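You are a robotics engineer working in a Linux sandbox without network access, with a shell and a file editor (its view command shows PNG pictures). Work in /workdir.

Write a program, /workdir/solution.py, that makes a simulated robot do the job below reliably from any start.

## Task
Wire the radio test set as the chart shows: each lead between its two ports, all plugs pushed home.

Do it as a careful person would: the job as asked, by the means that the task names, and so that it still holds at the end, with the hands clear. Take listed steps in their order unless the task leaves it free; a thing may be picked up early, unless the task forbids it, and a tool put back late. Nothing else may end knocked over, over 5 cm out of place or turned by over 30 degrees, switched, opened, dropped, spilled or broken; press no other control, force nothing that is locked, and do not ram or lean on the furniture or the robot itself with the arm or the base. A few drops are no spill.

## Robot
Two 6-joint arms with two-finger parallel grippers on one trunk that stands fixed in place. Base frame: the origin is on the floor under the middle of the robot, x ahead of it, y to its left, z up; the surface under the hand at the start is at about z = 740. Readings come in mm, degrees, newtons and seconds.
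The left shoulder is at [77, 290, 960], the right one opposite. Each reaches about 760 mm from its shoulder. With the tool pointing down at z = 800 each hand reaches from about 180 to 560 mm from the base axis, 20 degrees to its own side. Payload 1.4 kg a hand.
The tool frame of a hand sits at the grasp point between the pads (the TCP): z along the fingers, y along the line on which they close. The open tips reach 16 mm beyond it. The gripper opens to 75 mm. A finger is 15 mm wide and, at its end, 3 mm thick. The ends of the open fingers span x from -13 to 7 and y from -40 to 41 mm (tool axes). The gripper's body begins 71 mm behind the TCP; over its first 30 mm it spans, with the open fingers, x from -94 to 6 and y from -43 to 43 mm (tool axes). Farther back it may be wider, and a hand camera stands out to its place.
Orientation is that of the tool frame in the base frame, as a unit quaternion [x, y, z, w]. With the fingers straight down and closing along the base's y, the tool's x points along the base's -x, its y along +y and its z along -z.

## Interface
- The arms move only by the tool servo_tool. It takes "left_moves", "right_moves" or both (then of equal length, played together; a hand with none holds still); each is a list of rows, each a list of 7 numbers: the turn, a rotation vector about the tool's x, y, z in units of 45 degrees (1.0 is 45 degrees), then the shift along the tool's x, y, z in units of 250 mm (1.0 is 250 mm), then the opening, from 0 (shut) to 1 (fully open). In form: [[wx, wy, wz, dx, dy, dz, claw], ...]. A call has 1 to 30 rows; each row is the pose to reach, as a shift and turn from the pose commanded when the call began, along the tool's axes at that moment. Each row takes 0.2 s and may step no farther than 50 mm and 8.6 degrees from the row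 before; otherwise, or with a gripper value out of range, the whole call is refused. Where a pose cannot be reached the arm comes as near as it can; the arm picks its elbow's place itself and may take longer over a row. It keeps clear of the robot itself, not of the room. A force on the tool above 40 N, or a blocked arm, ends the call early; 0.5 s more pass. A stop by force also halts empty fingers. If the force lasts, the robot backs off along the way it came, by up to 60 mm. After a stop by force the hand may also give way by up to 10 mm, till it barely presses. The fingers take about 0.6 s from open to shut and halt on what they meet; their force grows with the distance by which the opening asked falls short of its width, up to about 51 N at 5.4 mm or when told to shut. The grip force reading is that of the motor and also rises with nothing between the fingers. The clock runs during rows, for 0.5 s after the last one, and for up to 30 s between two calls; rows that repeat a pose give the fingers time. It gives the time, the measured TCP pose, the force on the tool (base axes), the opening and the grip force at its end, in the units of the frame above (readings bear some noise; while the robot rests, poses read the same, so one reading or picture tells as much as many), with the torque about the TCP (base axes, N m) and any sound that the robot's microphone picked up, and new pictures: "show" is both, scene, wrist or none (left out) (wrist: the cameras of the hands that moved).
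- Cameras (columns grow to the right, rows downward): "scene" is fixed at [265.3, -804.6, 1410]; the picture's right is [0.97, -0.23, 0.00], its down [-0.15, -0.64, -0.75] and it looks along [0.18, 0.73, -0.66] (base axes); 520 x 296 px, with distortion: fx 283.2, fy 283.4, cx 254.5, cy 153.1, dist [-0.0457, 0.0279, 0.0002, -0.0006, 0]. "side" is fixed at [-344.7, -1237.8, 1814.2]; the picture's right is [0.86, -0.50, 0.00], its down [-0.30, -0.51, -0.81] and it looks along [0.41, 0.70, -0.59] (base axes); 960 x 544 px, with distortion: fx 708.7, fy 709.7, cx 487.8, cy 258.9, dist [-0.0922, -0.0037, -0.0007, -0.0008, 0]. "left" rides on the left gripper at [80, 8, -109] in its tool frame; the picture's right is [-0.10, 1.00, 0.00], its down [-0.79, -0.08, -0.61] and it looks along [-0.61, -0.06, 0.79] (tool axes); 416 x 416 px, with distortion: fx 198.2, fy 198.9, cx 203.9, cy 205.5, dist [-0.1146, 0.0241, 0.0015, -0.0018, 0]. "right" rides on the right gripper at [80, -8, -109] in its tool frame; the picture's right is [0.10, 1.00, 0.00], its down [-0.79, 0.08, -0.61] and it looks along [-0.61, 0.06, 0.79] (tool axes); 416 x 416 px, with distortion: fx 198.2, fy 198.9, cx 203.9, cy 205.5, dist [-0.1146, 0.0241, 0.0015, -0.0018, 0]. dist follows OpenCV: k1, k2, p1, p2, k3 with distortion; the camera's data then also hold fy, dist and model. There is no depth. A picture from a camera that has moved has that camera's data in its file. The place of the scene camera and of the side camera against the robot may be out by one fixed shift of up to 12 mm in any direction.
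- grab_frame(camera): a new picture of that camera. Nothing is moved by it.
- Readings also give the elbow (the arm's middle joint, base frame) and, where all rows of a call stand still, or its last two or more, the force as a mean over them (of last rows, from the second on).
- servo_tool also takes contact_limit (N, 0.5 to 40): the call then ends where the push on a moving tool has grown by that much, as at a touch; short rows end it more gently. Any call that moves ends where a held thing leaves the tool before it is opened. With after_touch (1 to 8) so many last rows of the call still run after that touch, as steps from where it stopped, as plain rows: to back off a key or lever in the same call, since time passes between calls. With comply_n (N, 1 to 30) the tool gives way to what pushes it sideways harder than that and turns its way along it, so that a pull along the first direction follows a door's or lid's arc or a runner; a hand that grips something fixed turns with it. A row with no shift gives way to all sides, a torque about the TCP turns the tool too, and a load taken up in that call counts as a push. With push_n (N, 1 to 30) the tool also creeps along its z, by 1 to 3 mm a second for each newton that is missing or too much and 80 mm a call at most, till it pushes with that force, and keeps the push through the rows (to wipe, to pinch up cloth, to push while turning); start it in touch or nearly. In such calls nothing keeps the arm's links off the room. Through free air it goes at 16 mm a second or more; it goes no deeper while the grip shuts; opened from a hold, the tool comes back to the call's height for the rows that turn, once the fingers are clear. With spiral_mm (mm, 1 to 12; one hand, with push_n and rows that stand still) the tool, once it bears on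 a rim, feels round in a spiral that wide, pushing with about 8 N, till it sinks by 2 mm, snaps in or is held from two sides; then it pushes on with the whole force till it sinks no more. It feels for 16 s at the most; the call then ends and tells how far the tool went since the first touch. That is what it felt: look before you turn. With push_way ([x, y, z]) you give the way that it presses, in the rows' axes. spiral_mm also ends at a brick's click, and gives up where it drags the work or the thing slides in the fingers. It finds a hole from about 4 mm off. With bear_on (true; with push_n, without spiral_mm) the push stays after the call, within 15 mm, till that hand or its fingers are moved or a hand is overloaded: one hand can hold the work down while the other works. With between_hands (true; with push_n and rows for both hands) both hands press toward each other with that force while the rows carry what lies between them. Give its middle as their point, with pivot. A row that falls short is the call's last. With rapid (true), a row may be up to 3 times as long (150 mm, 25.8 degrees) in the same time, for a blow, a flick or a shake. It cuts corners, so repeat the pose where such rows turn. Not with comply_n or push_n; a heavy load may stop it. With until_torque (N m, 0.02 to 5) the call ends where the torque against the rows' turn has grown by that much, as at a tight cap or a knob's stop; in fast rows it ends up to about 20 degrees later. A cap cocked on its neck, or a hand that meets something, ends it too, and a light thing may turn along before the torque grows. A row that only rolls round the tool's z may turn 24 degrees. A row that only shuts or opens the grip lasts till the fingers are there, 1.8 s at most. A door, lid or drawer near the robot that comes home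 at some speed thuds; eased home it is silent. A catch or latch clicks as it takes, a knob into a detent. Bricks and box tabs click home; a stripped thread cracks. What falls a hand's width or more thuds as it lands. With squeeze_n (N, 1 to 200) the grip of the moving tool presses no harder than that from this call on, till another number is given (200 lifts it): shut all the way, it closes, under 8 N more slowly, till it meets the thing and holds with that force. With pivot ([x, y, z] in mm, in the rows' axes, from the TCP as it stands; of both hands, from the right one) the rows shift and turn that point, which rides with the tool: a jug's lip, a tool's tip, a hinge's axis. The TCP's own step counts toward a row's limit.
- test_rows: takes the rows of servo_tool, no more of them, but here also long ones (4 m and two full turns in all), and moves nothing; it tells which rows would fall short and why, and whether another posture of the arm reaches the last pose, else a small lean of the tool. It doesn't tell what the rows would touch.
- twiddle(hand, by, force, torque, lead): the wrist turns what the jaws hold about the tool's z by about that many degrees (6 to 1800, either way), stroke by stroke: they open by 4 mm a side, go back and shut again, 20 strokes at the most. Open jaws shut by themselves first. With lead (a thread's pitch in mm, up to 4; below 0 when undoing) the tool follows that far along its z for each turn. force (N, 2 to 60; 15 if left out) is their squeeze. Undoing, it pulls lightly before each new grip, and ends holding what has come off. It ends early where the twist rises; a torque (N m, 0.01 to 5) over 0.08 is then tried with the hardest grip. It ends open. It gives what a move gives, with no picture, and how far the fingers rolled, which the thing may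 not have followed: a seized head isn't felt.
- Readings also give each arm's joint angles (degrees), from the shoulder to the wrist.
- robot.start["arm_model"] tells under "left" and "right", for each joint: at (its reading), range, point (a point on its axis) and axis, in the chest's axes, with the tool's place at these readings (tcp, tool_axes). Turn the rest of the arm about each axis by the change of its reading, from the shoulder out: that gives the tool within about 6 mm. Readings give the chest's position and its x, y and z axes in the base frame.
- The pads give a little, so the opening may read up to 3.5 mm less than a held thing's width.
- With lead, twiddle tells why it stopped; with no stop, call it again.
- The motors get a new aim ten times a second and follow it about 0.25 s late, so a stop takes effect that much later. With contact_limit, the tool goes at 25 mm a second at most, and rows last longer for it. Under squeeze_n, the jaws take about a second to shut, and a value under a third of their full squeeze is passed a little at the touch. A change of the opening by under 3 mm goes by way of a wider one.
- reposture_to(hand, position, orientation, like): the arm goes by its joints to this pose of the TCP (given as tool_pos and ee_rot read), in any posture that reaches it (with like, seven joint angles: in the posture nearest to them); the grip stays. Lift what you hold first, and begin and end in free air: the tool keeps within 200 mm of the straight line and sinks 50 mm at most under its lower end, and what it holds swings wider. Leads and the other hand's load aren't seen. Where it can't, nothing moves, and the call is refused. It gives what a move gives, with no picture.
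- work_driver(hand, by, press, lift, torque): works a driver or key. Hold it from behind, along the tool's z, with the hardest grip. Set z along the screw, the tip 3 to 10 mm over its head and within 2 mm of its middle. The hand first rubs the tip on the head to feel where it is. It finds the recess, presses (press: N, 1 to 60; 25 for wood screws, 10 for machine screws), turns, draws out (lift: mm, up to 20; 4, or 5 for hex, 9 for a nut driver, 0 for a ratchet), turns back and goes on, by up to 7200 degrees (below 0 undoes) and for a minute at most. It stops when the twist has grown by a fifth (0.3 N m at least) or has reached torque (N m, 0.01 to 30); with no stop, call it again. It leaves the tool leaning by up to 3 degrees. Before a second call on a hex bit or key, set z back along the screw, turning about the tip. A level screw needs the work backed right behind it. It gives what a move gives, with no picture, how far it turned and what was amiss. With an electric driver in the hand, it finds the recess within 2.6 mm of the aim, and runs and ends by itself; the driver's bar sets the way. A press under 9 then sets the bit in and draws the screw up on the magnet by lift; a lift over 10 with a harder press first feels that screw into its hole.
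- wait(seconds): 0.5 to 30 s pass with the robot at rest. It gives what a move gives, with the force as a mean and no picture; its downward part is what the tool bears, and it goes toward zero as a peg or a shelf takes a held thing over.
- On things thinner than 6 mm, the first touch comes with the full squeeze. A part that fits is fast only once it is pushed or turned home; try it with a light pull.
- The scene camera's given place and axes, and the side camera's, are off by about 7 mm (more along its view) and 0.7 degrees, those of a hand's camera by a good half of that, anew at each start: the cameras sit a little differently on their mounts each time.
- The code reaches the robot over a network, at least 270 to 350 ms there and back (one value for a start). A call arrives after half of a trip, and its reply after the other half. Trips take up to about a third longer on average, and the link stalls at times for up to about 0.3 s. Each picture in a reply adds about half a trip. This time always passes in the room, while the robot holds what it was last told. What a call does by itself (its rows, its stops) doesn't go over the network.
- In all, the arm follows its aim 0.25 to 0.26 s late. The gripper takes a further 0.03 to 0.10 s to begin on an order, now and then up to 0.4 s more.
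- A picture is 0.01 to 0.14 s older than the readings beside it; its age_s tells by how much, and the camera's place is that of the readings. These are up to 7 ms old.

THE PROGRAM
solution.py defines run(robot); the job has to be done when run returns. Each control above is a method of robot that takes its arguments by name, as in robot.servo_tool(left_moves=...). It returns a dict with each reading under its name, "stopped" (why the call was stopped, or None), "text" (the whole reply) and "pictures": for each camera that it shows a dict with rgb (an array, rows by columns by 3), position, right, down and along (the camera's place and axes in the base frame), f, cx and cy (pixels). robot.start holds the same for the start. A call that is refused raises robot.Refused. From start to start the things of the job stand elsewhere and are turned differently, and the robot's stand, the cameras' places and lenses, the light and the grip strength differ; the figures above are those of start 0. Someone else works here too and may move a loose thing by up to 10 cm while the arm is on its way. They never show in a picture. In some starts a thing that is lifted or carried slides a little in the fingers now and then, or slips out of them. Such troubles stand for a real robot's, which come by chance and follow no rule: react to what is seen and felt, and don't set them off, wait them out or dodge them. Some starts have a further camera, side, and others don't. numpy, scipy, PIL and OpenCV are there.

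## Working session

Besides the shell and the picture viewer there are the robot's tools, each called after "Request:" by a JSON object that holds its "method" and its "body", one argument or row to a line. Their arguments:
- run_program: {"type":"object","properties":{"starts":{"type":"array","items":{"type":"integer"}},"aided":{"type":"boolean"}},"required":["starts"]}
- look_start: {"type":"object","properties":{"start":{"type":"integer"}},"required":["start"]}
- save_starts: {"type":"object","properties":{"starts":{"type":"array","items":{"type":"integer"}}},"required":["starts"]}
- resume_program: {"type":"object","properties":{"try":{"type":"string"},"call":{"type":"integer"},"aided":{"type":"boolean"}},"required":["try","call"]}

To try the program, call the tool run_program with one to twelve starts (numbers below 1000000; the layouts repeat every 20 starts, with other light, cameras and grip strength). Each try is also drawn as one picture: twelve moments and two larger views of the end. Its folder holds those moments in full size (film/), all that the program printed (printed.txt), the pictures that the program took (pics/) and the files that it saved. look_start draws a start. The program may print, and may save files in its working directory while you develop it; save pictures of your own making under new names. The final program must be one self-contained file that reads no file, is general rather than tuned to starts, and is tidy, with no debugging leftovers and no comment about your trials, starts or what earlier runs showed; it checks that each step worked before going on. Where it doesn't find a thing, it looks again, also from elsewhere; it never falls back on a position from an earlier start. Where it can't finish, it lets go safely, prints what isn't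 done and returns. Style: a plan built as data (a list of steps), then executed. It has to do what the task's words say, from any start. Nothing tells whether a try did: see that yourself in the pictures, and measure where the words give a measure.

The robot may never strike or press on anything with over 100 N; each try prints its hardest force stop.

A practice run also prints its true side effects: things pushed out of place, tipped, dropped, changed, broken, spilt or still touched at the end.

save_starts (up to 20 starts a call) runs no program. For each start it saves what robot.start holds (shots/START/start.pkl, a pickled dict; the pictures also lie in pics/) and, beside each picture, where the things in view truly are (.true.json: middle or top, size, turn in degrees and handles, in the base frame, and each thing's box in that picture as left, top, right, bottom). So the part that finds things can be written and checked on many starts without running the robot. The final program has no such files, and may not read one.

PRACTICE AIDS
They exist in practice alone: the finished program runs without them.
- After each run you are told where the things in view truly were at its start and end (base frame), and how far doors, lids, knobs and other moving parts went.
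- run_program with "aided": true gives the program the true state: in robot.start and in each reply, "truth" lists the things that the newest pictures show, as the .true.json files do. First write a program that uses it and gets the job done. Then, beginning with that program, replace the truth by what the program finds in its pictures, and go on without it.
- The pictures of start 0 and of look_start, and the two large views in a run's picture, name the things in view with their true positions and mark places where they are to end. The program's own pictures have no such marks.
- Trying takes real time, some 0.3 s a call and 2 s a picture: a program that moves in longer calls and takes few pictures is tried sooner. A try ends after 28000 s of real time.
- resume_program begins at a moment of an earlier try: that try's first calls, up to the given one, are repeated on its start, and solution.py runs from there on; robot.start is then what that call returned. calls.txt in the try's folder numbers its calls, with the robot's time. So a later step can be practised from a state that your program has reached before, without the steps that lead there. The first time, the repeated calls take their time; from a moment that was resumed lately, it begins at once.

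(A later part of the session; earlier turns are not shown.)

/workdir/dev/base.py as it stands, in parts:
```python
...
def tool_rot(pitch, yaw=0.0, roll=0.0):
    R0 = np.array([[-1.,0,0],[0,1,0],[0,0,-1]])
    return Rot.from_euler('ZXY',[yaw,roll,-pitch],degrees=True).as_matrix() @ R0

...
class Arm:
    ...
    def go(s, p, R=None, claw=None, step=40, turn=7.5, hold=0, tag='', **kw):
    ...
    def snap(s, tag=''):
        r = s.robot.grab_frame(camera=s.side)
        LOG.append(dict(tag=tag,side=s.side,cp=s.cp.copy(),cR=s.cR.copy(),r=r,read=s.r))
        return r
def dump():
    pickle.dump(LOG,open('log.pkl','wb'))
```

Request:
{"method": "run_program", "body": {
  "starts": [0],
  "aided": true
}}

```text
start 0: the program ran to its end; ended at 28 s after 15 calls; force stops 0; side effects: none; picture: runs/002_start0/film.png
truly, at the start (base frame, mm): yellow lead middle [325.0, 143.0, 743.0]; yellow plug middle [438.0, 184.0, 747.0], turned -91.0 degrees; yellow plug middle [436.0, 98.0, 747.0], turned -91.0 degrees; red lead middle [289.0, 27.0, 743.0]; red plug middle [402.0, 60.0, 747.0], turned -96.0 degrees; red plug middle [394.0, -26.0, 747.0], turned -96.0 degrees; blue lead middle [265.0, 261.0, 743.0]; blue plug middle [381.0, 282.0, 747.0], turned -101.0 degrees; blue plug middle [364.0, 197.0, 747.0], turned -101.0 degrees; orange lead middle [299.0, -471.0, 743.0]; orange plug middle [369.0, -376.0, 747.0], turned -58.0 degrees; orange plug middle [415.0, -450.0, 747.0], turned -58.0 degrees; white lead middle [312.0, -217.0, 743.0]; white plug middle [417.0, -164.0, 747.0], turned -85.0 degrees; white plug middle [425.0, -250.0, 747.0], turned -85.0 degrees; black lead middle [374.0, -224.0, 744.0]
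truly, at the end (base frame, mm): yellow lead middle [325.0, 143.0, 743.0]; yellow plug middle [438.0, 184.0, 747.0], turned -91.0 degrees; yellow plug middle [436.0, 98.0, 747.0], turned -91.0 degrees; red lead middle [289.0, 27.0, 743.0]; red plug middle [402.0, 60.0, 747.0], turned -96.0 degrees; red plug middle [394.0, -26.0, 747.0], turned -96.0 degrees; blue lead middle [265.0, 261.0, 743.0]; blue plug middle [381.0, 282.0, 747.0], turned -101.0 degrees; blue plug middle [364.0, 197.0, 747.0], turned -101.0 degrees; orange lead middle [299.0, -471.0, 743.0]; orange plug middle [369.0, -376.0, 747.0], turned -58.0 degrees; orange plug middle [415.0, -450.0, 747.0], turned -58.0 degrees; white lead middle [312.0, -217.0, 743.0]; white plug middle [417.0, -164.0, 747.0], turned -85.0 degrees; white plug middle [425.0, -250.0, 747.0], turned -85.0 degrees; black lead middle [374.0, -224.0, 744.0]
 -96.0, 'tilt': 90, 'foot_top_z': [740.0, 754.0]}, {'name': 'red plug', 'centre': [394.0, -26.0, 747.0], 'size': [16.0, 14.0, 38.0], 'yaw': -96.0, 'tilt': 90, 'foot_top_z': [740.0, 754.0]}, {'name': 'blue lead', 'centre': [265.0, 261.0, 743.0], 'corners': [[338.0, 202.0, 747.0], [355.0, 287.0, 747.0], [236.0, 312.0, 742.0], [208.0, 235.0, 742.0]], 'top_z': 747.0}, {'name': 'blue plug', 'centre': [381.0, 282.0, 747.0], 'size': [16.0, 14.0, 38.0], 'yaw': -101.0, 'tilt': 90, 'foot_top_z': [740.0, 754.0]}, {'name': 'blue plug', 'centre': [364.0, 197.0, 747.0], 'size': [16.0, 14.0, 38.0], 'yaw': -101.0, 'tilt': 90, 'foot_top_z': [740.0, 754.0]}, {'name': 'orange lead', 'centre': [299.0, -471.0, 743.0], 'corners': [[271.0, -527.0, 742.0], [393.0, -463.0, 747.0], [347.0, -390.0, 747.0], [243.0, -448.0, 742.0]], 'top_z': 747.0}, {'name': 'orange plug', 'centre': [369.0, -376.0, 747.0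], 'size': [16.0, 14.0, 38.0], 'yaw': -58.0, 'tilt': 90, 'foot_top_z': [740.0, 754.0]}, {'name': 'orange plug', 'centre': [415.0, -450.0, 747.0], 'size': [16.0, 14.0, 38.0], 'yaw': -58.0, 'tilt': 90, 'foot_top_z': [740.0, 754.0]}, {'name': 'white lead', 'centre': [312.0, -217.0, 743.0], 'corners': [[272.0, -263.0, 742.0], [399.0, -252.0, 747.0], [391.0, -167.0, 747.0], [261.0, -182.0, 742.0]], 'top_z': 747.0}, {'name': 'white plug', 'centre': [417.0, -164.0, 747.0], 'size': [16.0, 14.0, 38.0], 'yaw': -85.0, 'tilt': 90, 'foot_top_z': [740.0, 754.0]}, {'name': 'white plug', 'centre': [425.0, -250.0, 747.0], 'size': [16.0, 14.0, 38.0], 'yaw': -85.0, 'tilt': 90, 'foot_top_z': [740.0, 754.0]}, {'name': 'black lead', 'centre': [374.0, -224.0, 744.0], 'corners': [[433.0, -289.0, 747.0], [472.0, -213.0, 747.0], [332.0, -182.0, 742.0], [316.0, -255.0, 745.0]], 'top_z': 747.0}]
j right t=20.5 cmd [ 400. -100.  790.] [45. -0.  0.] err [0.5 1.7 4.6] [0.4 1.  0.9] f [-1.2 -1.3  0.9] w 75.0 q [38.0, 23.2, 0.0, 134.1, -16.8, 114.8, 28.4] stop None
dict_keys(['stopped', 'text', 'taken', 'truth', 'pictures'])
taken
k right t=24.7 cmd [360. -60. 850.] [40. 80.  0.] err [-3.7 -0.7 -3. ] [-0.4 -0.3  0.1] f [-1.8  0.2 -0.3] w 75.0 q [30.7, 15.1, 0.0, 124.1, 12.3, 61.3, -41.4] stop None
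l left t=27.0 cmd [380. 130. 850.] [-0. -0.  0.] err [0.9 5.  0.9] [ 0.9 -0.3  0.5] f [-4.2  1.7 -0.3] w 15.0 q [24.7, 32.6, 0.0, 92.1, 54.6, 90.8, 24.3] stop None
left hand would fall short: row 1 (row 1: the arm would meet the other arm; short by 116.0 mm and 20.0 degrees; no clear posture reaches the last pose from here)
```

```bash
cd /workdir; ls runs/002_start0 runs/002_start0/*/; cut -c1-330 runs/002_start0/printed.txt; cat runs/002_start0/calls.txt | cut -c1-200
```

```text
runs/002_start0:
calls.txt
film
film.png
log.pkl
pics
printed.txt
solution.py

runs/002_start0/film/:
00_0s.png
01_5s.png
02_5s.png
03_12s.png
04_12s.png
05_18s.png
06_18s.png
07_25s.png
08_25s.png
09_27s.png
10_27s.png
11_28s.png

runs/002_start0/pics/:
000_left.json
000_left.png
000_right.json
000_right.png
000_scene.json
000_scene.png
000_side.json
000_side.png
001_left.json
001_left.png
002_left.json
002_left.png
003_left.json
003_left.png
005_left.json
005_left.png
006_left.json
006_left.png
007_left.json
007_left.png
009_right.json
009_right.png
010_right.json
010_right.png
011_right.json
011_right.png
013_right.json
013_right.png
014_right.json
014_right.png
015_right.json
015_right.png
017_left.json
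017_left.png
017_scene.json
017_scene.png
018_right.json
018_right.png
/workdir/runs/002_start0 ['.link', 'solution.py', 'printed.txt', 'pics']
['yellow lead', 'yellow plug', 'yellow plug', 'red lead', 'red plug', 'red plug', 'blue lead', 'blue plug', 'blue plug', 'orange lead', 'orange plug', 'orange plug', 'white lead', 'white plug', 'white plug', 'black lead']
a left t=1.7 cmd [330. 250. 900.] [20. -0.  0.] err [-6.1 -3.4 -1.2] [-2.2  0.7 -0.1] f [ 1.5 -0.8  0.5] w 75.0 q [11.8, -4.4, 0.0, 127.1, 39.9, 93.7, 11.9] stop None
clock: 1.7
left_tool_pos: [323.9, 246.6, 898.8]
left_ee_rot: [-0.006, 0.988, 0.0, 0.155]
left_wrist_force: [1.5, -0.8, 0.5]
left_ft_torque: [-0.02, 0.06, 0.03]
left_grip_width: 75.0
left_grip_force: 0.1
left_joint angles: [11.8, -4.4, 0.0, 127.1, 39.9, 93.7, 11.9]
left_elbow: [59.9, 300.1, 1223.2]
right_tool_pos: [309.7, -119.9, 981.5]
right_ee_rot: [-0.006, 1.0, 0.005, -0.001]
right_wrist_force: [-0.3, -0.2, 0.5]
right_ft_torque: [0.01, -0.01, -0.03]
right_grip_width: 75.0
right_grip_force: 0.1
right_joint angles: [31.3, 15.9, 0.0, 86.2, 77.8, 89.5, 30.7]
right_elbow: [139.1, -252.0, 1214.1]
left joints allow a turn about the tool's z of: [140.0, -110.0]
chest position: [0.0, -0.2, 960.0]
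chest axes: [[1.0, 0.0001, 0.0], [-0.0001, 1.0, 0.0], [0.0, 0.0, 1.0]]
dict_keys(['stopped', 'text', 'clock', 'left_tool_pos', 'left_ee_rot', 'left_wrist_force', 'left_ft_torque', 'left_grip_width', 'left_grip_force', 'left_joint angles', 'left_elbow', 'right_tool_pos', 'right_ee_rot', 'right_wrist_force', 'right_ft_torque', 'right_grip_width', 'right_grip_force', 'right_joint angles', 'right_elbow
[{'name': 'yellow lead', 'centre': [325.0, 143.0, 743.0], 'corners': [[408.0, 98.0, 747.0], [409.0, 184.0, 747.0], [291.0, 192.0, 742.0], [271.0, 111.0, 742.0]], 'top_z': 747.0}, {'name': 'yellow plug', 'centre': [438.0, 184.0, 747.0], 'size': [16.0, 14.0, 41.0], 'yaw': -91.0, 'tilt': 90, 'foot_top_z': [740.0, 754.0]}, {'name': 
b left t=3.4 cmd [380. 300. 830.] [40. -0.  0.] err [-7.1  0.  -1.8] [-1.9  1.1  0.1] f [ 1.3 -0.8  1.8] w 75.0 q [0.4, 0.4, 0.0, 148.8, -7.3, 91.0, 1.2] stop None
c left t=5.3 cmd [400. 300. 790.] [45. -0.  0.] err [ 0.  -0.2  1.7] [-0.2  0.7  0.1] f [-0.5 -1.6  1.8] w 75.0 q [0.3, 13.9, 0.0, 151.9, -30.6, 90.7, 0.7] stop None
[{'name': 'yellow lead', 'centre': [325.0, 143.0, 743.0], 'corners': [[408.0, 98.0, 747.0], [409.0, 184.0, 747.0], [291.0, 192.0, 742.0], [271.0, 111.0, 742.0]], 'top_z': 747.0}, {'name': 'yellow plug', 'centre': [438.0, 184.0, 747.0], 'size': [16.0, 14.0, 41.0], 'yaw': -91.0, 'tilt': 90, 'foot_top_z': [740.0, 754.0]}, {'name': 
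d left t=7.8 cmd [400. 100. 790.] [45. -0.  0.] err [-2.6 -1.8  3.6] [ 0.4 -0.8 -0.8] f [-0.9  1.9  1.1] w 75.0 q [38.5, 23.1, 0.0, 134.4, -16.5, 115.4, 28.9] stop None
[{'name': 'yellow lead', 'centre': [325.0, 143.0, 743.0], 'corners': [[408.0, 98.0, 747.0], [409.0, 184.0, 747.0], [291.0, 192.0, 742.0], [271.0, 111.0, 742.0]], 'top_z': 747.0}, {'name': 'yellow plug', 'centre': [438.0, 184.0, 747.0], 'size': [16.0, 14.0, 41.0], 'yaw': -91.0, 'tilt': 90, 'foot_top_z': [740.0, 754.0]}, {'name': 
e left t=10.2 cmd [400. 100. 790.] [45. -0.  0.] err [-2.5 -1.3  3.5] [ 0.3 -0.7 -0.7] f [-0.6  2.4  0.6] w 14.6 q [38.4, 23.1, 0.0, 134.4, -16.4, 115.4, 29.0] stop None
f left t=12.3 cmd [380. 200. 850.] [30. -0.  0.] err [-4.2  4.5 -8.3] [-0.6  1.   0.1] f [-1.2  0.2 -2.2] w 75.0 q [19.6, 6.6, 0.0, 133.2, 12.3, 100.1, 18.0] stop None
g right t=14.1 cmd [ 330. -250.  900.] [20. -0.  0.] err [-11.6  -0.6  -4.4] [-3.8 -1.2 -0.2] f [3.2 0.3 0.7] w 75.0 q [11.1, -4.1, 0.0, 127.4, 40.8, 93.6, 11.8] stop None
h right t=15.8 cmd [ 380. -320.  830.] [40. -0.  0.] err [-14.1  -0.1  -6.5] [-4.1 -1.6  0.2] f [ 0.5 -0.2  1.1] w 75.0 q [-4.4, 1.0, 0.0, 148.3, -5.2, 88.2, -2.1] stop None
i right t=17.6 cmd [ 390. -350.  790.] [45. -0.  0.] err [-0.9  1.   2.4] [-0.4 -0.4  0.3] f [0.3 0.8 0.9] w 75.0 q [-11.4, 12.8, 0.0, 152.8, -29.5, 82.1, -7.8] stop None
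[{'name': 'yellow lead', 'centre': [325.0, 143.0, 743.0], 'corners': [[408.0, 98.0, 747.0], [409.0, 184.0, 747.0], [291.0, 192.0, 742.0], [271.0, 111.0, 742.0]], 'top_z': 747.0}, {'name': 'yellow plug', 'centre': [438.0, 184.0, 747.0], 'size': [16.0, 14.0, 41.0], 'yaw': -91.0, 'tilt': 90, 'foot_top_z': [740.0, 754.0]}, {'name': 
j right t=20.5 cmd [ 400. -100.  790.] [45. -0.  0.] err [0.5 1.7 4.6] [0.4 1.  0.9] f [-1.2 -1.3  0.9] w 75.0 q [38.0, 23.2, 0.0, 134.1, -16.8, 114.8, 28.4] stop None
dict_keys(['stopped', 'text', 'taken', 'truth', 'pictures'])
taken
k right t=24.7 cmd [360. -60. 850.] [40. 80.  0.] err [-3.7 -0.7 -3. ] [-0.4 -0.3  0.1] f [-1.8  0.2 -0.3] w 75.0 q [30.7, 15.1, 0.0, 124.1, 12.3, 61.3, -41.4] stop None
l left t=27.0 cmd [380. 130. 850.] [-0. -0.  0.] err [0.9 5.  0.9] [ 0.9 -0.3  0.5] f [-4.2  1.7 -0.3] w 15.0 q [24.7, 32.6, 0.0, 92.1, 54.6, 90.8, 24.3] stop None
left hand would fall short: row 1 (row 1: the arm would meet the other arm; short by 116.0 mm and 20.0 degrees; no clear posture reaches the last pose from here)
1 1.7 s servo_tool
2 3.4 s servo_tool
3 5.3 s servo_tool
4 7.8 s servo_tool
5 10.2 s servo_tool
6 12.3 s servo_tool
7 14.1 s servo_tool
8 15.8 s servo_tool
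9 17.6 s servo_tool
10 20.5 s servo_tool
11 21.0 s grab_frame
12 24.7 s servo_tool
13 27.0 s servo_tool
14 27.7 s grab_frame
15 28.2 s test_rows
```

```bash
cd /workdir; cat > mont.py <<'EOF'
import cv2, sys, numpy as np
def mont(files, out, cols=3, scale=1.5, flip=True, crop=None, gamma=1.0, labels=True):
    ims=[]
    for f in files:
        im=cv2.imread(f) if isinstance(f,str) else f
        if flip: im=im[::-1,::-1]
        if crop: im=im[crop[1]:crop[3],crop[0]:crop[2]]
        if gamma!=1: im=(255*(im/255.)**gamma).astype(np.uint8)
        im=cv2.resize(np.ascontiguousarray(im),None,fx=scale,fy=scale,interpolation=cv2.INTER_CUBIC)
        if labels and isinstance(f,str): cv2.putText(im,f.split('/')[-1][:-4],(5,18),0,0.55,(255,0,255),2)
        ims.append(im)
    while len(ims)%cols: ims.append(np.zeros_like(ims[0]))
    cv2.imwrite(out,np.vstack([np.hstack(ims[i:i+cols]) for i in range(0,len(ims),cols)]))
EOF
python3 -c "
from mont import *
p='runs/002_start0/pics/'
mont([p+x+'.png' for x in '001_left 002_left 003_left 005_left 006_left 007_left'.split()],'v/a.png')
mont([p+x+'.png' for x in '009_right 010_right 011_right 013_right 017_left 018_right'.split()],'v/b.png')
"
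```

```text
(no output)
```

View /workdir/v/a.png

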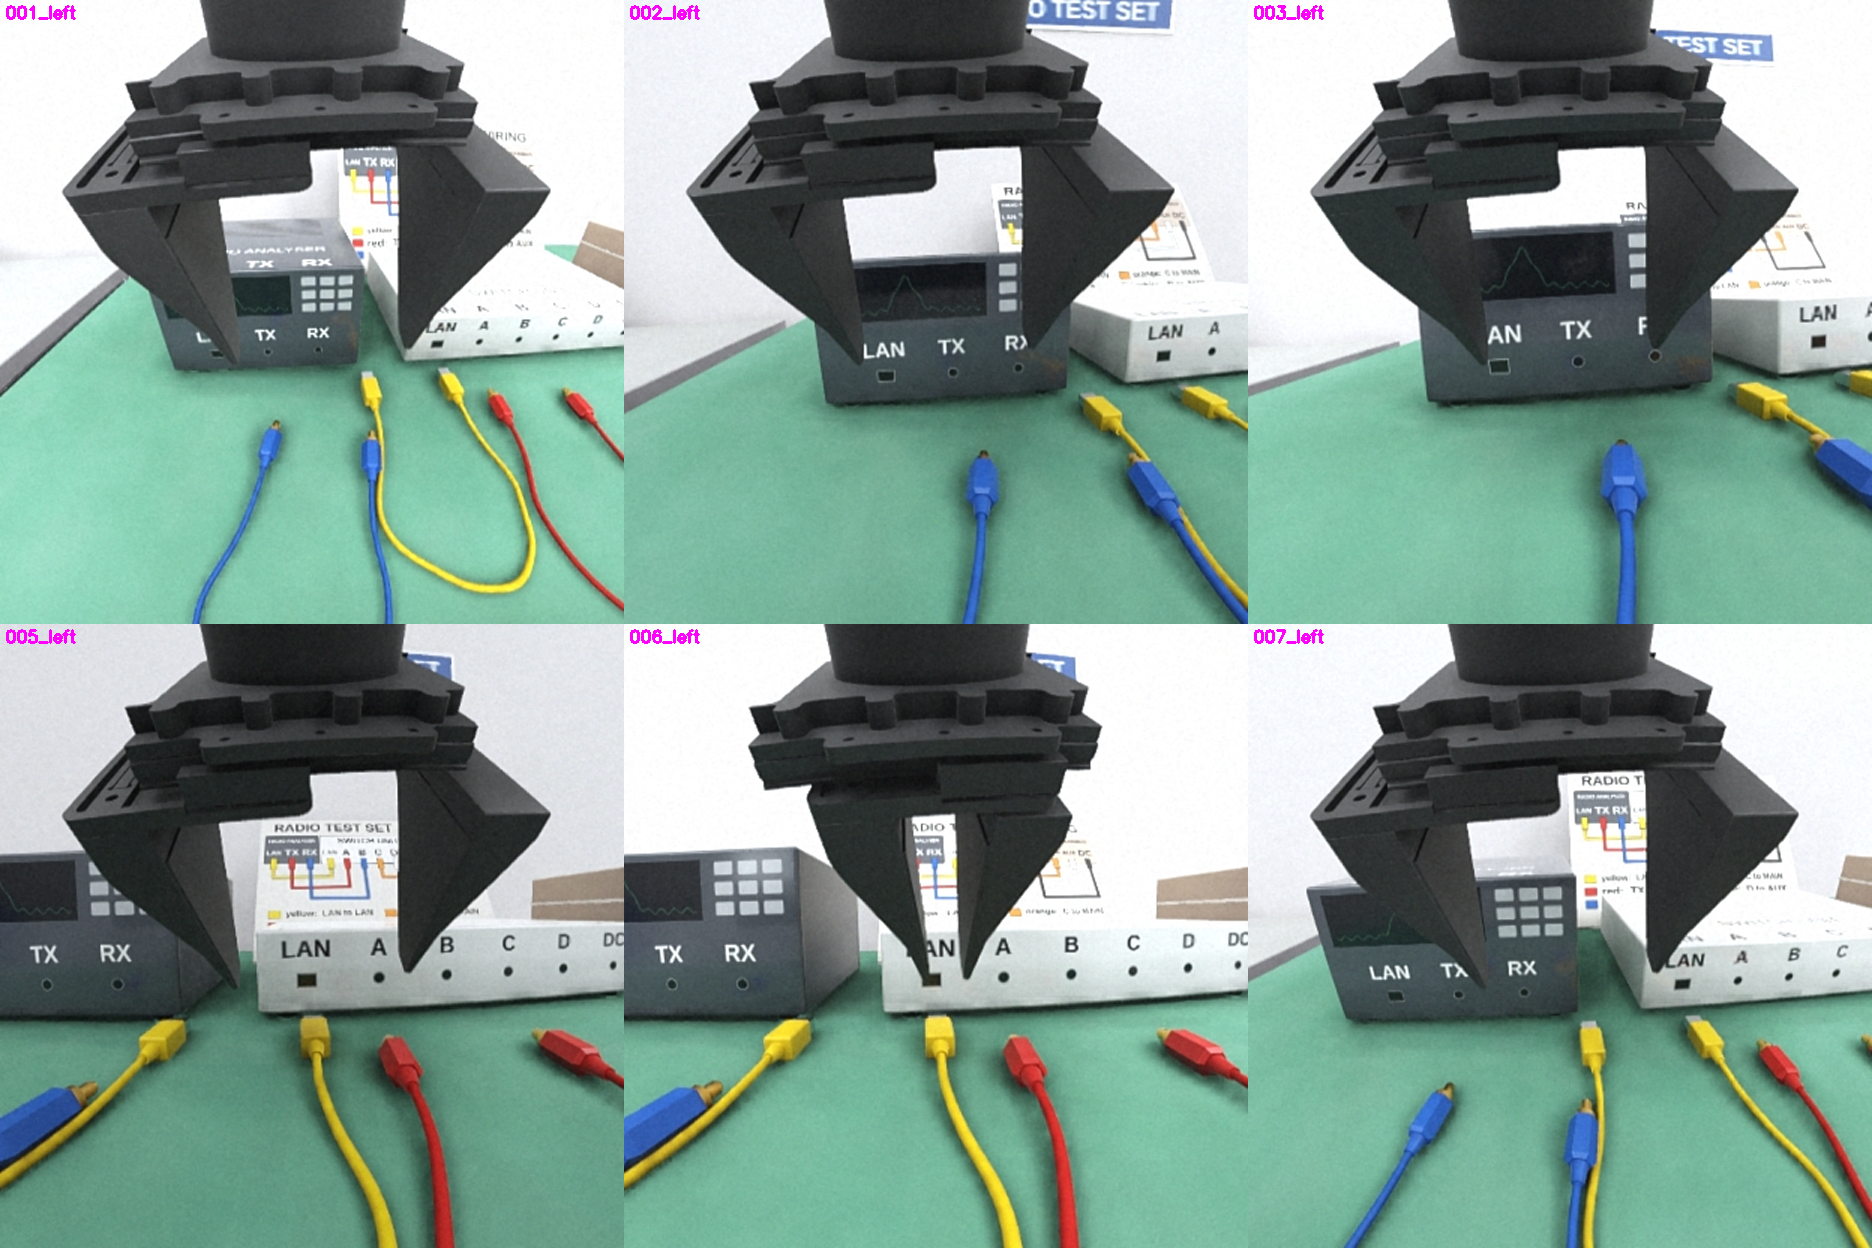

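View /workdir/v/b.png

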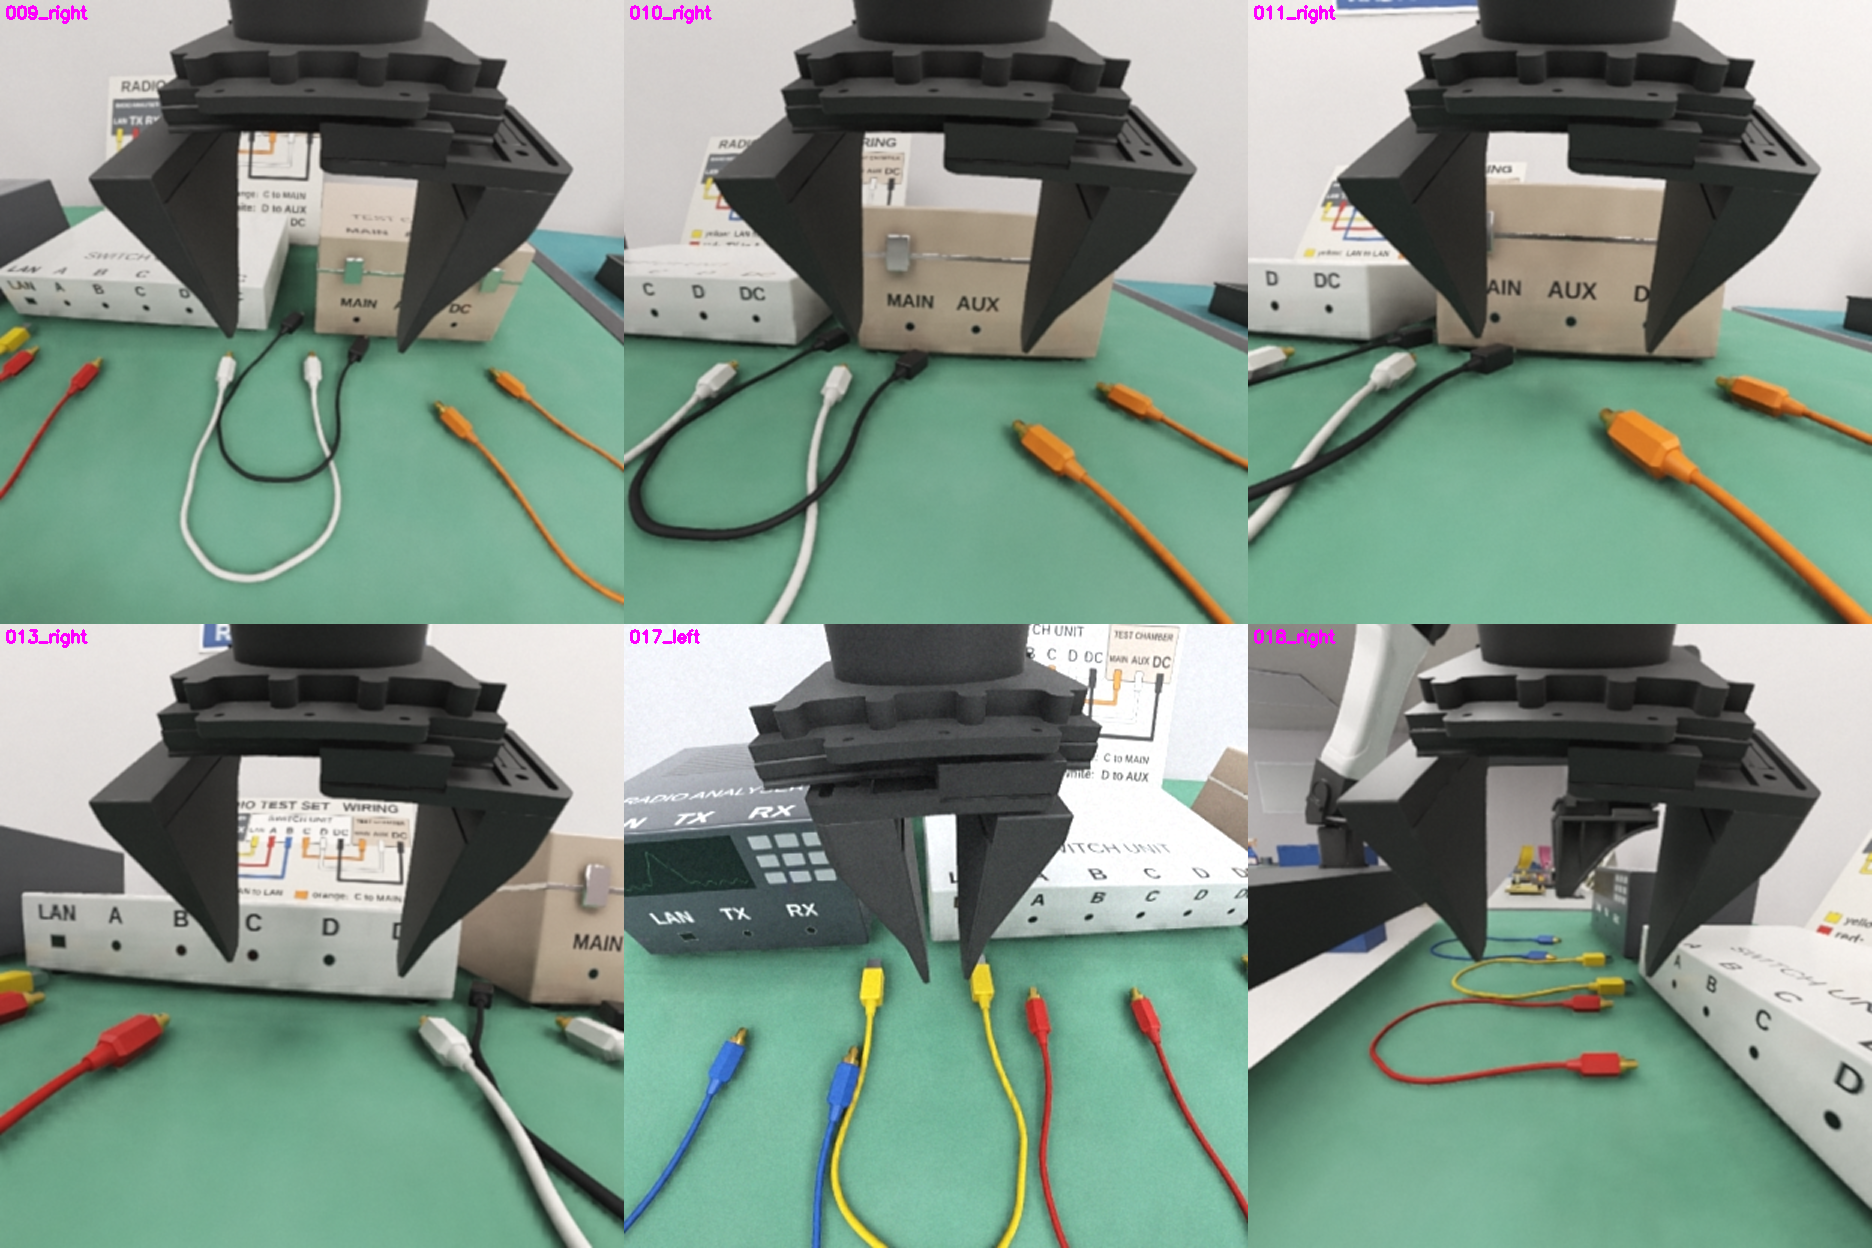

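```bash
cd /workdir; cat > dev/e2.py <<'EOF'
def run(robot):
    L,Rr = Arm(robot,'left'),Arm(robot,'right')
    rng=np.random.default_rng(1)
    for A,B,sg in ((L,Rr,1),(Rr,L,-1)):
        B.go([300,-sg*420,980],tool_rot(0),tag='park')
        for i,y in enumerate([350,300,250,200,150,100,50,0,-50,-100,-50,0,50,100,150,200,250,300,350,400,300,150]):
            pitch=rng.choice([-10,5,20,35,45,45])
            z=rng.uniform(795,860) if pitch>30 else rng.uniform(850,930)
            x=rng.uniform(360,405) if pitch>30 else rng.uniform(300,380)
            yaw=rng.uniform(-25,25)-sg*(20 if y>320 else 0)
            A.go([x,sg*y-40,z],tool_rot(pitch,yaw,rng.uniform(-6,6)),claw=0.0 if i%4 else 1.0,show='wrist',hold=3,tag='cal')
        A.go([330,sg*200,920],tool_rot(0),claw=1,tag='up')
    # side views of the fingers
    L.go([330,80,900],tool_rot(0),claw=0.2,hold=3)
    Rr.go([340,-120,900],tool_rot(20,45),claw=1)
    Rr.go([345,-50,900],tool_rot(50,88),claw=1,hold=3,show='wrist',tag='finger')
    L.go([330,60,880],tool_rot(45),claw=0.2,hold=3)
    Rr.snap('finger')
    L.go([360,60,880],tool_rot(45),claw=0.2,hold=3)
    Rr.snap('finger')
    dump()
EOF
cat dev/base.py dev/e2.py > solution.py
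```

```text
(no output)
```

Request:
{"method": "run_program", "body": {
  "starts": [0,2],
  "aided": true
}}

```text
start 0: the program ran to its end; ended at 141 s after 55 calls; force stops 0; side effects: none; picture: runs/003_start0/film.png
truly, at the start (base frame, mm): yellow lead middle [325.0, 143.0, 743.0]; yellow plug middle [438.0, 184.0, 747.0], turned -91.0 degrees; yellow plug middle [436.0, 98.0, 747.0], turned -91.0 degrees; red lead middle [289.0, 27.0, 743.0]; red plug middle [402.0, 60.0, 747.0], turned -96.0 degrees; red plug middle [394.0, -26.0, 747.0], turned -96.0 degrees; blue lead middle [265.0, 261.0, 743.0]; blue plug middle [381.0, 282.0, 747.0], turned -101.0 degrees; blue plug middle [364.0, 197.0, 747.0], turned -101.0 degrees; orange lead middle [299.0, -471.0, 743.0]; orange plug middle [369.0, -376.0, 747.0], turned -58.0 degrees; orange plug middle [415.0, -450.0, 747.0], turned -58.0 degrees; white lead middle [312.0, -217.0, 743.0]; white plug middle [417.0, -164.0, 747.0], turned -85.0 degrees; white plug middle [425.0, -250.0, 747.0], turned -85.0 degrees; black lead middle [374.0, -224.0, 744.0]
truly, at the end (base frame, mm): yellow lead middle [325.0, 143.0, 743.0]; yellow plug middle [438.0, 184.0, 747.0], turned -91.0 degrees; yellow plug middle [436.0, 98.0, 747.0], turned -91.0 degrees; red lead middle [289.0, 27.0, 743.0]; red plug middle [402.0, 60.0, 747.0], turned -96.0 degrees; red plug middle [394.0, -26.0, 747.0], turned -96.0 degrees; blue lead middle [265.0, 261.0, 743.0]; blue plug middle [381.0, 282.0, 747.0], turned -101.0 degrees; blue plug middle [364.0, 197.0, 747.0], turned -101.0 degrees; orange lead middle [299.0, -471.0, 743.0]; orange plug middle [369.0, -376.0, 747.0], turned -58.0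 degrees; orange plug middle [415.0, -450.0, 747.0], turned -58.0 degrees; white lead middle [312.0, -217.0, 743.0]; white plug middle [417.0, -164.0, 747.0], turned -85.0 degrees; white plug middle [425.0, -250.0, 747.0], turned -85.0 degrees; black lead middle [374.0, -224.0, 744.0]
 0.0, 140.1, -16.4, 112.0, 31.5] stop None
cal right t=105.0 cmd [ 341.7 -190.   905.5] [-10.   -9.6  -1.3] err [0.1 0.5 1.1] [ 1.1 -0.1 -0.2] f [-2.2 -0.7  0.1] w 0.0 q [16.4, 25.1, 0.0, 92.9, 70.7, 87.4, 26.0] stop None
cal right t=108.2 cmd [ 369.1 -240.   856.2] [35.  24.4  3.1] err [-2.1  1.  -3.4] [-1.3 -0.5  0.1] f [ 2.8  0.4 -0.3] w 0.0 q [6.7, -0.7, 0.0, 139.8, 9.1, 78.0, -12.9] stop None
cal right t=110.9 cmd [ 377.1 -290.   836.7] [45.  -5.9  0. ] err [1.  4.3 1.3] [-0.4  1.1  0.2] f [0.4 0.3 1.3] w 75.0 q [5.1, -2.4, 0.0, 152.8, -14.6, 96.7, 7.2] stop None
cal right t=113.7 cmd [ 339.5 -340.   851.3] [20.  23.6 -2.6] err [-0.6  1.7 -0.5] [ 0.3 -0.3 -0.6] f [-1.8  1.6 -0.1] w 0.0 q [-8.0, 0.8, 0.0, 134.6, 25.6, 82.2, -30.4] stop None
cal right t=116.2 cmd [ 369.4 -390.   823.8] [35.  40.3 -5.8] err [0.7 0.2 3.6] [-0.6 -0.6 -0.2] f [-1.1  0.9  1.5] w 0.0 q [-24.0, 8.6, 0.0, 135.6, 14.0, 62.1, -60.1] stop None
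cal right t=118.8 cmd [ 405.  -440.   814.7] [45.   8.1  4.2] err [-1.6  4.2  2. ] [-0.2  1.  -0.1] f [-1.3  0.4  0.7] w 0.0 q [-31.5, 16.3, 0.0, 135.6, -7.2, 60.2, -29.2] stop None
cal right t=121.6 cmd [ 350.4 -340.   914.5] [ 5.  -6.9  3.1] err [ 0.3  1.6 -0.3] [0.8 0.4 0.4] f [-3.4  0.2 -0.3] w 75.0 q [-9.3, 10.6, 0.0, 107.4, 56.4, 86.1, -2.6] stop None
cal right t=124.3 cmd [ 380.1 -190.   796.7] [35.  -6.4 -0.3] err [0.3 2.  4.2] [-0.4  0.7  0.4] f [-0.2 -0.2  0.2] w 0.0 q [24.1, 13.9, 0.0, 138.7, -3.6, 106.4, 25.4] stop None
up right t=126.4 cmd [ 330. -200.  920.] [-0. -0.  0.] err [11.5  4.2  0.7] [ 3.8 -0.6  0.2] f [-3.3 -0.1  0.4] w 75.0 q [18.2, 13.0, 0.0, 103.0, 60.3, 91.0, 18.7] stop None
 left t=129.7 cmd [330.  80. 900.] [-0. -0.  0.] err [ 23.3  32.5 -44. ] [18.2 -9.1 -6.1] f [-2.1  0.6 -0.7] w 15.4 q [30.4, 14.4, 0.0, 117.6, 29.1, 91.1, 22.1] stop None
 right t=132.0 cmd [ 340. -120.  900.] [20. 45.  0.] err [-1.  -2.9 -4.4] [-2.2 -1.7  0.5] f [3.2 1.7 0.3] w 75.0 q [31.8, 9.0, 0.0, 113.9, 39.7, 86.1, -10.8] stop None
finger right t=134.8 cmd [345. -50. 900.] [50. 88.  0.] err [1.4 0.5 5.9] [-0.3 -0.5 -0.6] f [0.1 1.3 1.4] w 75.0 q [28.5, 7.5, 0.0, 122.6, 18.3, 49.4, -47.4] stop None
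 left t=137.9 cmd [330.  60. 880.] [45. -0.  0.] err [ 34.8  23.9 -38.5] [18.5 -8.2 -6.9] f [-0.4  0.5  2.4] w 15.4 q [45.8, 13.0, 0.0, 153.9, -46.0, 120.2, 24.4] stop None
 left t=140.2 cmd [360.  60. 880.] [45. -0.  0.] err [ 32.8  23.  -26.3] [19.8 -7.7 -7. ] f [-1.8  1.8  1.7] w 15.4 q [42.4, 13.9, 0.0, 149.4, -44.5, 118.2, 22.2] stop None

start 2: the program ran to its end; ended at 136 s after 55 calls; force stops 0; side effects: none; picture: runs/003_start2/film.png
truly, at the start (base frame, mm): yellow lead middle [280.0, 24.0, 743.0]; yellow plug middle [396.0, 56.0, 747.0], turned -95.0 degrees; yellow plug middle [388.0, -29.0, 747.0], turned -95.0 degrees; red lead middle [314.0, -200.0, 744.0]; red plug middle [424.0, -160.0, 747.0], turned -91.0 degrees; red plug middle [423.0, -247.0, 747.0], turned -95.0 degrees; blue lead middle [392.0, 234.0, 743.0]; blue plug middle [497.0, 287.0, 747.0], turned -85.0 degrees; blue plug middle [505.0, 201.0, 747.0], turned -85.0 degrees; orange lead middle [250.0, -413.0, 744.0]; orange plug middle [367.0, -405.0, 747.0], turned -107.0 degrees; orange plug middle [341.0, -487.0, 747.0], turned -107.0 degrees; white lead middle [356.0, -253.0, 743.0]; white plug middle [465.0, -208.0, 747.0], turned -89.0 degrees; white plug middle [466.0, -294.0, 747.0], turned -89.0 degrees; black lead middle [323.0, -395.0, 746.0]
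truly, at the end (base frame, mm): yellow lead middle [280.0, 24.0, 743.0]; yellow plug middle [396.0, 56.0, 747.0], turned -95.0 degrees; yellow plug middle [388.0, -29.0, 747.0], turned -95.0 degrees; red lead middle [314.0, -200.0, 744.0]; red plug middle [424.0, -160.0, 747.0], turned -91.0 degrees; red plug middle [423.0, -247.0, 747.0], turned -95.0 degrees; blue lead middle [392.0, 234.0, 743.0]; blue plug middle [497.0, 287.0, 747.0], turned -85.0 degrees; blue plug middle [505.0, 201.0, 747.0], turned -85.0 degrees; orange lead middle [250.0, -413.0, 744.0]; orange plug middle [367.0, -405.0, 747.0], turned -107.0 degrees; orange plug middle [341.0, -487.0, 747.0], turned -107.0 degrees; white lead middle [356.0, -253.0, 743.0]; white plug middle [465.0, -208.0, 747.0], turned -89.0 degrees; white plug middle [466.0, -294.0, 747.0], turned -89.0 degrees; black lead middle [323.0, -395.0, 746.0]
.5, -15.8, 112.3, 31.6] stop None
cal right t=101.5 cmd [ 341.7 -190.   905.5] [-10.   -9.6  -1.3] err [ 1.3 -0.9  1.2] [ 1.2 -0.2 -0.5] f [-3.4 -0.7 -1.6] w 0.0 q [16.2, 25.3, 0.0, 92.5, 70.9, 87.7, 25.9] stop None
cal right t=104.7 cmd [ 369.1 -240.   856.2] [35.  24.4  3.1] err [-0.4  0.  -2.7] [-1.2 -0.8 -0.2] f [ 2.1  1.4 -0.4] w 0.0 q [6.6, -0.7, 0.0, 139.6, 8.9, 78.3, -12.9] stop None
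cal right t=107.3 cmd [ 377.1 -290.   836.7] [45.  -5.9  0. ] err [2.  3.6 1.6] [0.1 1.5 0.1] f [1.  0.1 0.8] w 74.8 q [4.9, -2.4, 0.0, 153.0, -15.3, 96.5, 6.8] stop None
cal right t=110.0 cmd [ 339.5 -340.   851.3] [20.  23.6 -2.6] err [-0.5  0.2  1. ] [ 0.2 -0.3 -0.6] f [-2.8  1.1 -0.5] w 0.0 q [-8.2, 0.8, 0.0, 134.1, 26.2, 82.1, -30.7] stop None
cal right t=112.4 cmd [ 369.4 -390.   823.8] [35.  40.3 -5.8] err [-2.3 -0.7  2.7] [-0.6 -0.5  0.1] f [-0.1  0.3  0.6] w 0.0 q [-24.5, 8.6, 0.0, 135.8, 14.4, 61.8, -60.6] stop None
cal right t=115.0 cmd [ 405.  -440.   814.7] [45.   8.1  4.2] err [-5.1  3.5  0.4] [-0.7  0.8  0.3] f [-1.8  0.6  1.4] w 0.0 q [-32.0, 16.3, 0.0, 135.7, -6.7, 60.1, -29.5] stop None
cal right t=117.8 cmd [ 350.4 -340.   914.5] [ 5.  -6.9  3.1] err [-0.3  0.1  2.1] [0.8 0.4 0.6] f [-2.7 -0.1 -0.9] w 75.0 q [-9.7, 10.5, 0.0, 107.0, 57.0, 86.0, -2.8] stop None
cal right t=120.3 cmd [ 380.1 -190.   796.7] [35.  -6.4 -0.3] err [0.5 2.4 3.1] [-0.2  0.9  0.3] f [-0.2  0.5  0.8] w 0.0 q [24.2, 14.1, 0.0, 138.9, -4.2, 106.4, 25.2] stop None
up right t=122.3 cmd [ 330. -200.  920.] [-0. -0.  0.] err [ 8.8  2.8 -1.6] [ 3.8 -0.9  0. ] f [-2.5 -0.4  0.9] w 75.0 q [18.1, 12.6, 0.0, 104.1, 59.7, 91.2, 18.9] stop None
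 left t=125.5 cmd [330.  80. 900.] [-0. -0.  0.] err [ 27.2  32.  -44.6] [18.3 -8.9 -6.2] f [-2.   0.8  0.4] w 15.0 q [30.1, 14.9, 0.0, 117.0, 28.8, 90.9, 22.0] stop None
 right t=127.8 cmd [ 340. -120.  900.] [20. 45.  0.] err [-1.3 -5.4 -4.9] [-1.9 -2.1  0.1] f [2.9 0.7 0.4] w 75.0 q [31.7, 8.5, 0.0, 114.7, 39.1, 86.4, -10.6] stop None
finger right t=130.6 cmd [345. -50. 900.] [50. 88.  0.] err [-0.6 -1.4  3.1] [-0.8 -0.6  0. ] f [-0.1 -0.4  0.8] w 75.0 q [28.4, 7.6, 0.0, 122.9, 18.6, 49.4, -47.3] stop None
 left t=133.6 cmd [330.  60. 880.] [45. -0.  0.] err [ 35.   25.5 -39.9] [18.6 -8.4 -6.7] f [ 0.1 -0.2  1.6] w 15.0 q [45.6, 13.3, 0.0, 154.2, -46.8, 120.0, 24.1] stop None
 left t=135.7 cmd [360.  60. 880.] [45. -0.  0.] err [ 31.6  22.3 -27.7] [20.1 -8.  -6.9] f [-1.6  0.8  1.2] w 15.0 q [42.6, 14.2, 0.0, 149.9, -45.7, 118.3, 22.0] stop None
```

```bash
cd /workdir; ls runs; cut -c1-200 runs/*_start2/printed.txt | tail -32
```

```text
002_start0
003_start0
003_start2
cal left t=55.1 cmd [331.7 260.  864.3] [-10.  -24.7  -2.9] err [ 66.   17.9 -60.3] [20.4 -8.7  2.6] f [-3.1 -0.1  0.6] w 74.8 q [4.7, 25.9, 0.0, 114.0, 31.1, 84.7, -28.2] stop None
cal left t=58.5 cmd [364.8 110.  822.4] [45.   6.7 -1.4] err [ 58.4  11.  -29.9] [17.9 -9.8 -7.7] f [-0.5 -0.6  2.1] w 0.0 q [33.0, 30.8, 0.0, 148.7, -60.4, 112.4, 22.2] stop None
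up left t=60.9 cmd [330. 200. 920.] [-0. -0.  0.] err [ 52.1  28.3 -57.2] [22.3 -7.3 -5.6] f [-2.2 -0.7  0.6] w 74.5 q [9.9, 7.9, 0.0, 124.4, 25.1, 85.9, 4.5] stop None
park left t=63.0 cmd [300. 420. 980.] [-0. -0.  0.] err [ 57.   41.5 -93.7] [19.4 -6.6 -4.6] f [-2.2 -1.4 -0.7] w 74.5 q [-31.8, 13.6, 0.0, 110.4, 43.3, 74.7, -35.8] stop None
cal right t=65.6 cmd [ 334.5 -390.   902.3] [-10.   38.4   1.6] err [1.6 1.2 5.3] [ 0.9 -0.8 -0.3] f [ 0.6 -0.8  0.5] w 75.0 q [-8.3, 18.7, 0.0, 101.6, 67.0, 95.6, -45.6] stop None
cal right t=69.0 cmd [ 375.4 -340.   847.7] [45.   2.2 -3.6] err [-1.1 -1.4 -3.7] [-1.2  0.5  0.2] f [ 2.5 -0.7 -0.2] w 0.0 q [-8.9, -4.1, 0.0, 151.9, -11.4, 84.5, -10.8] stop None
cal right t=71.3 cmd [ 371.6 -290.   810.8] [ 45.  -21.3  -2.9] err [-4.6 -0.5 -1.3] [-0.5  0.7 -0.1] f [-1.8 -1.8  0.9] w 0.0 q [11.5, 5.1, 0.0, 153.6, -17.5, 113.9, 22.3] stop None
cal right t=73.3 cmd [ 391.4 -240.   844.6] [ 45.  -18.6  -1.5] err [-0.8  0.4 -4.3] [-0.7  0.7 -0.1] f [ 1.5  0.4 -0.7] w 0.0 q [19.7, 4.3, 0.0, 143.2, -4.6, 116.1, 28.0] stop None
cal right t=76.5 cmd [ 336.5 -190.   903.2] [-10.    4.3   4.1] err [ 0.2 -1.6  0.2] [ 0.9 -0.2 -0.8] f [-2.5 -1.3 -0.7] w 75.0 q [16.7, 24.5, 0.0, 94.6, 69.1, 84.8, 12.0] stop None
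cal right t=79.1 cmd [ 329.2 -140.   908.1] [20.  -2.6 -1.6] err [-0.5 -0.5 -1.3] [-1.1  0.6 -0.1] f [1.8 1.2 0.4] w 0.0 q [32.7, 5.4, 0.0, 115.2, 44.6, 101.9, 32.9] stop None
cal right t=81.6 cmd [322.7 -90.  866.3] [-10.   -9.3  -2.2] err [-1.5 -2.3 -0.3] [ 1.1  1.1 -0. ] f [-2.4 -0.9  0.4] w 0.0 q [31.7, 32.5, 0.0, 91.2, 64.6, 86.0, 39.8] stop None
cal right t=84.0 cmd [377.7 -40.  896.1] [-10.   13.7   3.5] err [ 6.9 -1.1  2. ] [ 2.4 -0.7  0.1] f [-3.6 -1.7 -0.7] w 0.0 q [34.0, 51.5, 0.0, 50.9, 83.4, 83.9, 20.5] stop None
cal right t=87.1 cmd [401.3  10.  833.8] [45.   9.5  0. ] err [ -1.8  -3.1 -10.2] [-1.8  0.4 -0.6] f [ 1.9  1.  -0.8] w 74.5 q [48.7, 29.4, 0.0, 112.3, 2.3, 115.7, 30.0] stop None
cal right t=89.6 cmd [382.  60. 800.] [ 45.  -14.4  -4.4] err [-1.8  0.8  5.2] [-0.5  0.8  1. ] f [-0.9 -3.   0.4] w 0.0 q [58.4, 47.3, 0.0, 83.1, 35.8, 132.8, 65.1] stop None
cal right t=92.0 cmd [373.3  10.  846. ] [45.  13.4  0.3] err [-0.1 -2.  -5.1] [-0.6 -0.6 -1.1] f [ 1.2  2.3 -0.6] w 0.0 q [51.7, 23.5, 0.0, 117.4, 2.0, 116.5, 29.6] stop None
cal right t=94.2 cmd [403.4 -40.  804.7] [35.  -4.9 -2.5] err [-3.1  0.9  3.2] [0.1 1.1 0.7] f [-1.1 -3.1  0.6] w 0.0 q [43.8, 31.1, 0.0, 109.1, 15.6, 116.3, 41.4] stop None
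cal right t=96.2 cmd [393.  -90.  803.1] [ 35.  -15.6  -1.3] err [-3.   0.6 -5.5] [-1.1  1.  -0.5] f [ 1.1  0.7 -0.9] w 75.0 q [39.7, 27.8, 0.0, 116.5, 15.6, 118.0, 48.8] stop None
cal right t=98.3 cmd [ 397.9 -140.   810.1] [45.  -5.5  5.7] err [-0.7 -1.4 -5.7] [-1.  -0.7 -1.1] f [ 1.8  1.5 -1.1] w 0.0 q [31.6, 17.0, 0.0, 139.5, -15.8, 112.3, 31.6] stop None
cal right t=101.5 cmd [ 341.7 -190.   905.5] [-10.   -9.6  -1.3] err [ 1.3 -0.9  1.2] [ 1.2 -0.2 -0.5] f [-3.4 -0.7 -1.6] w 0.0 q [16.2, 25.3, 0.0, 92.5, 70.9, 87.7, 25.9] stop None
cal right t=104.7 cmd [ 369.1 -240.   856.2] [35.  24.4  3.1] err [-0.4  0.  -2.7] [-1.2 -0.8 -0.2] f [ 2.1  1.4 -0.4] w 0.0 q [6.6, -0.7, 0.0, 139.6, 8.9, 78.3, -12.9] stop None
cal right t=107.3 cmd [ 377.1 -290.   836.7] [45.  -5.9  0. ] err [2.  3.6 1.6] [0.1 1.5 0.1] f [1.  0.1 0.8] w 74.8 q [4.9, -2.4, 0.0, 153.0, -15.3, 96.5, 6.8] stop None
cal right t=110.0 cmd [ 339.5 -340.   851.3] [20.  23.6 -2.6] err [-0.5  0.2  1. ] [ 0.2 -0.3 -0.6] f [-2.8  1.1 -0.5] w 0.0 q [-8.2, 0.8, 0.0, 134.1, 26.2, 82.1, -30.7] stop None
cal right t=112.4 cmd [ 369.4 -390.   823.8] [35.  40.3 -5.8] err [-2.3 -0.7  2.7] [-0.6 -0.5  0.1] f [-0.1  0.3  0.6] w 0.0 q [-24.5, 8.6, 0.0, 135.8, 14.4, 61.8, -60.6] stop None
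cal right t=115.0 cmd [ 405.  -440.   814.7] [45.   8.1  4.2] err [-5.1  3.5  0.4] [-0.7  0.8  0.3] f [-1.8  0.6  1.4] w 0.0 q [-32.0, 16.3, 0.0, 135.7, -6.7, 60.1, -29.5] stop None
cal right t=117.8 cmd [ 350.4 -340.   914.5] [ 5.  -6.9  3.1] err [-0.3  0.1  2.1] [0.8 0.4 0.6] f [-2.7 -0.1 -0.9] w 75.0 q [-9.7, 10.5, 0.0, 107.0, 57.0, 86.0, -2.8] stop None
cal right t=120.3 cmd [ 380.1 -190.   796.7] [35.  -6.4 -0.3] err [0.5 2.4 3.1] [-0.2  0.9  0.3] f [-0.2  0.5  0.8] w 0.0 q [24.2, 14.1, 0.0, 138.9, -4.2, 106.4, 25.2] stop None
up right t=122.3 cmd [ 330. -200.  920.] [-0. -0.  0.] err [ 8.8  2.8 -1.6] [ 3.8 -0.9  0. ] f [-2.5 -0.4  0.9] w 75.0 q [18.1, 12.6, 0.0, 104.1, 59.7, 91.2, 18.9] stop None
 left t=125.5 cmd [330.  80. 900.] [-0. -0.  0.] err [ 27.2  32.  -44.6] [18.3 -8.9 -6.2] f [-2.   0.8  0.4] w 15.0 q [30.1, 14.9, 0.0, 117.0, 28.8, 90.9, 22.0] stop None
 right t=127.8 cmd [ 340. -120.  900.] [20. 45.  0.] err [-1.3 -5.4 -4.9] [-1.9 -2.1  0.1] f [2.9 0.7 0.4] w 75.0 q [31.7, 8.5, 0.0, 114.7, 39.1, 86.4, -10.6] stop None
finger right t=130.6 cmd [345. -50. 900.] [50. 88.  0.] err [-0.6 -1.4  3.1] [-0.8 -0.6  0. ] f [-0.1 -0.4  0.8] w 75.0 q [28.4, 7.6, 0.0, 122.9, 18.6, 49.4, -47.3] stop None
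 left t=133.6 cmd [330.  60. 880.] [45. -0.  0.] err [ 35.   25.5 -39.9] [18.6 -8.4 -6.7] f [ 0.1 -0.2  1.6] w 15.0 q [45.6, 13.3, 0.0, 154.2, -46.8, 120.0, 24.1] stop None
 left t=135.7 cmd [360.  60. 880.] [45. -0.  0.] err [ 31.6  22.3 -27.7] [20.1 -8.  -6.9] f [-1.6  0.8  1.2] w 15.0 q [42.6, 14.2, 0.0, 149.9, -45.7, 118.3, 22.0] stop None
```

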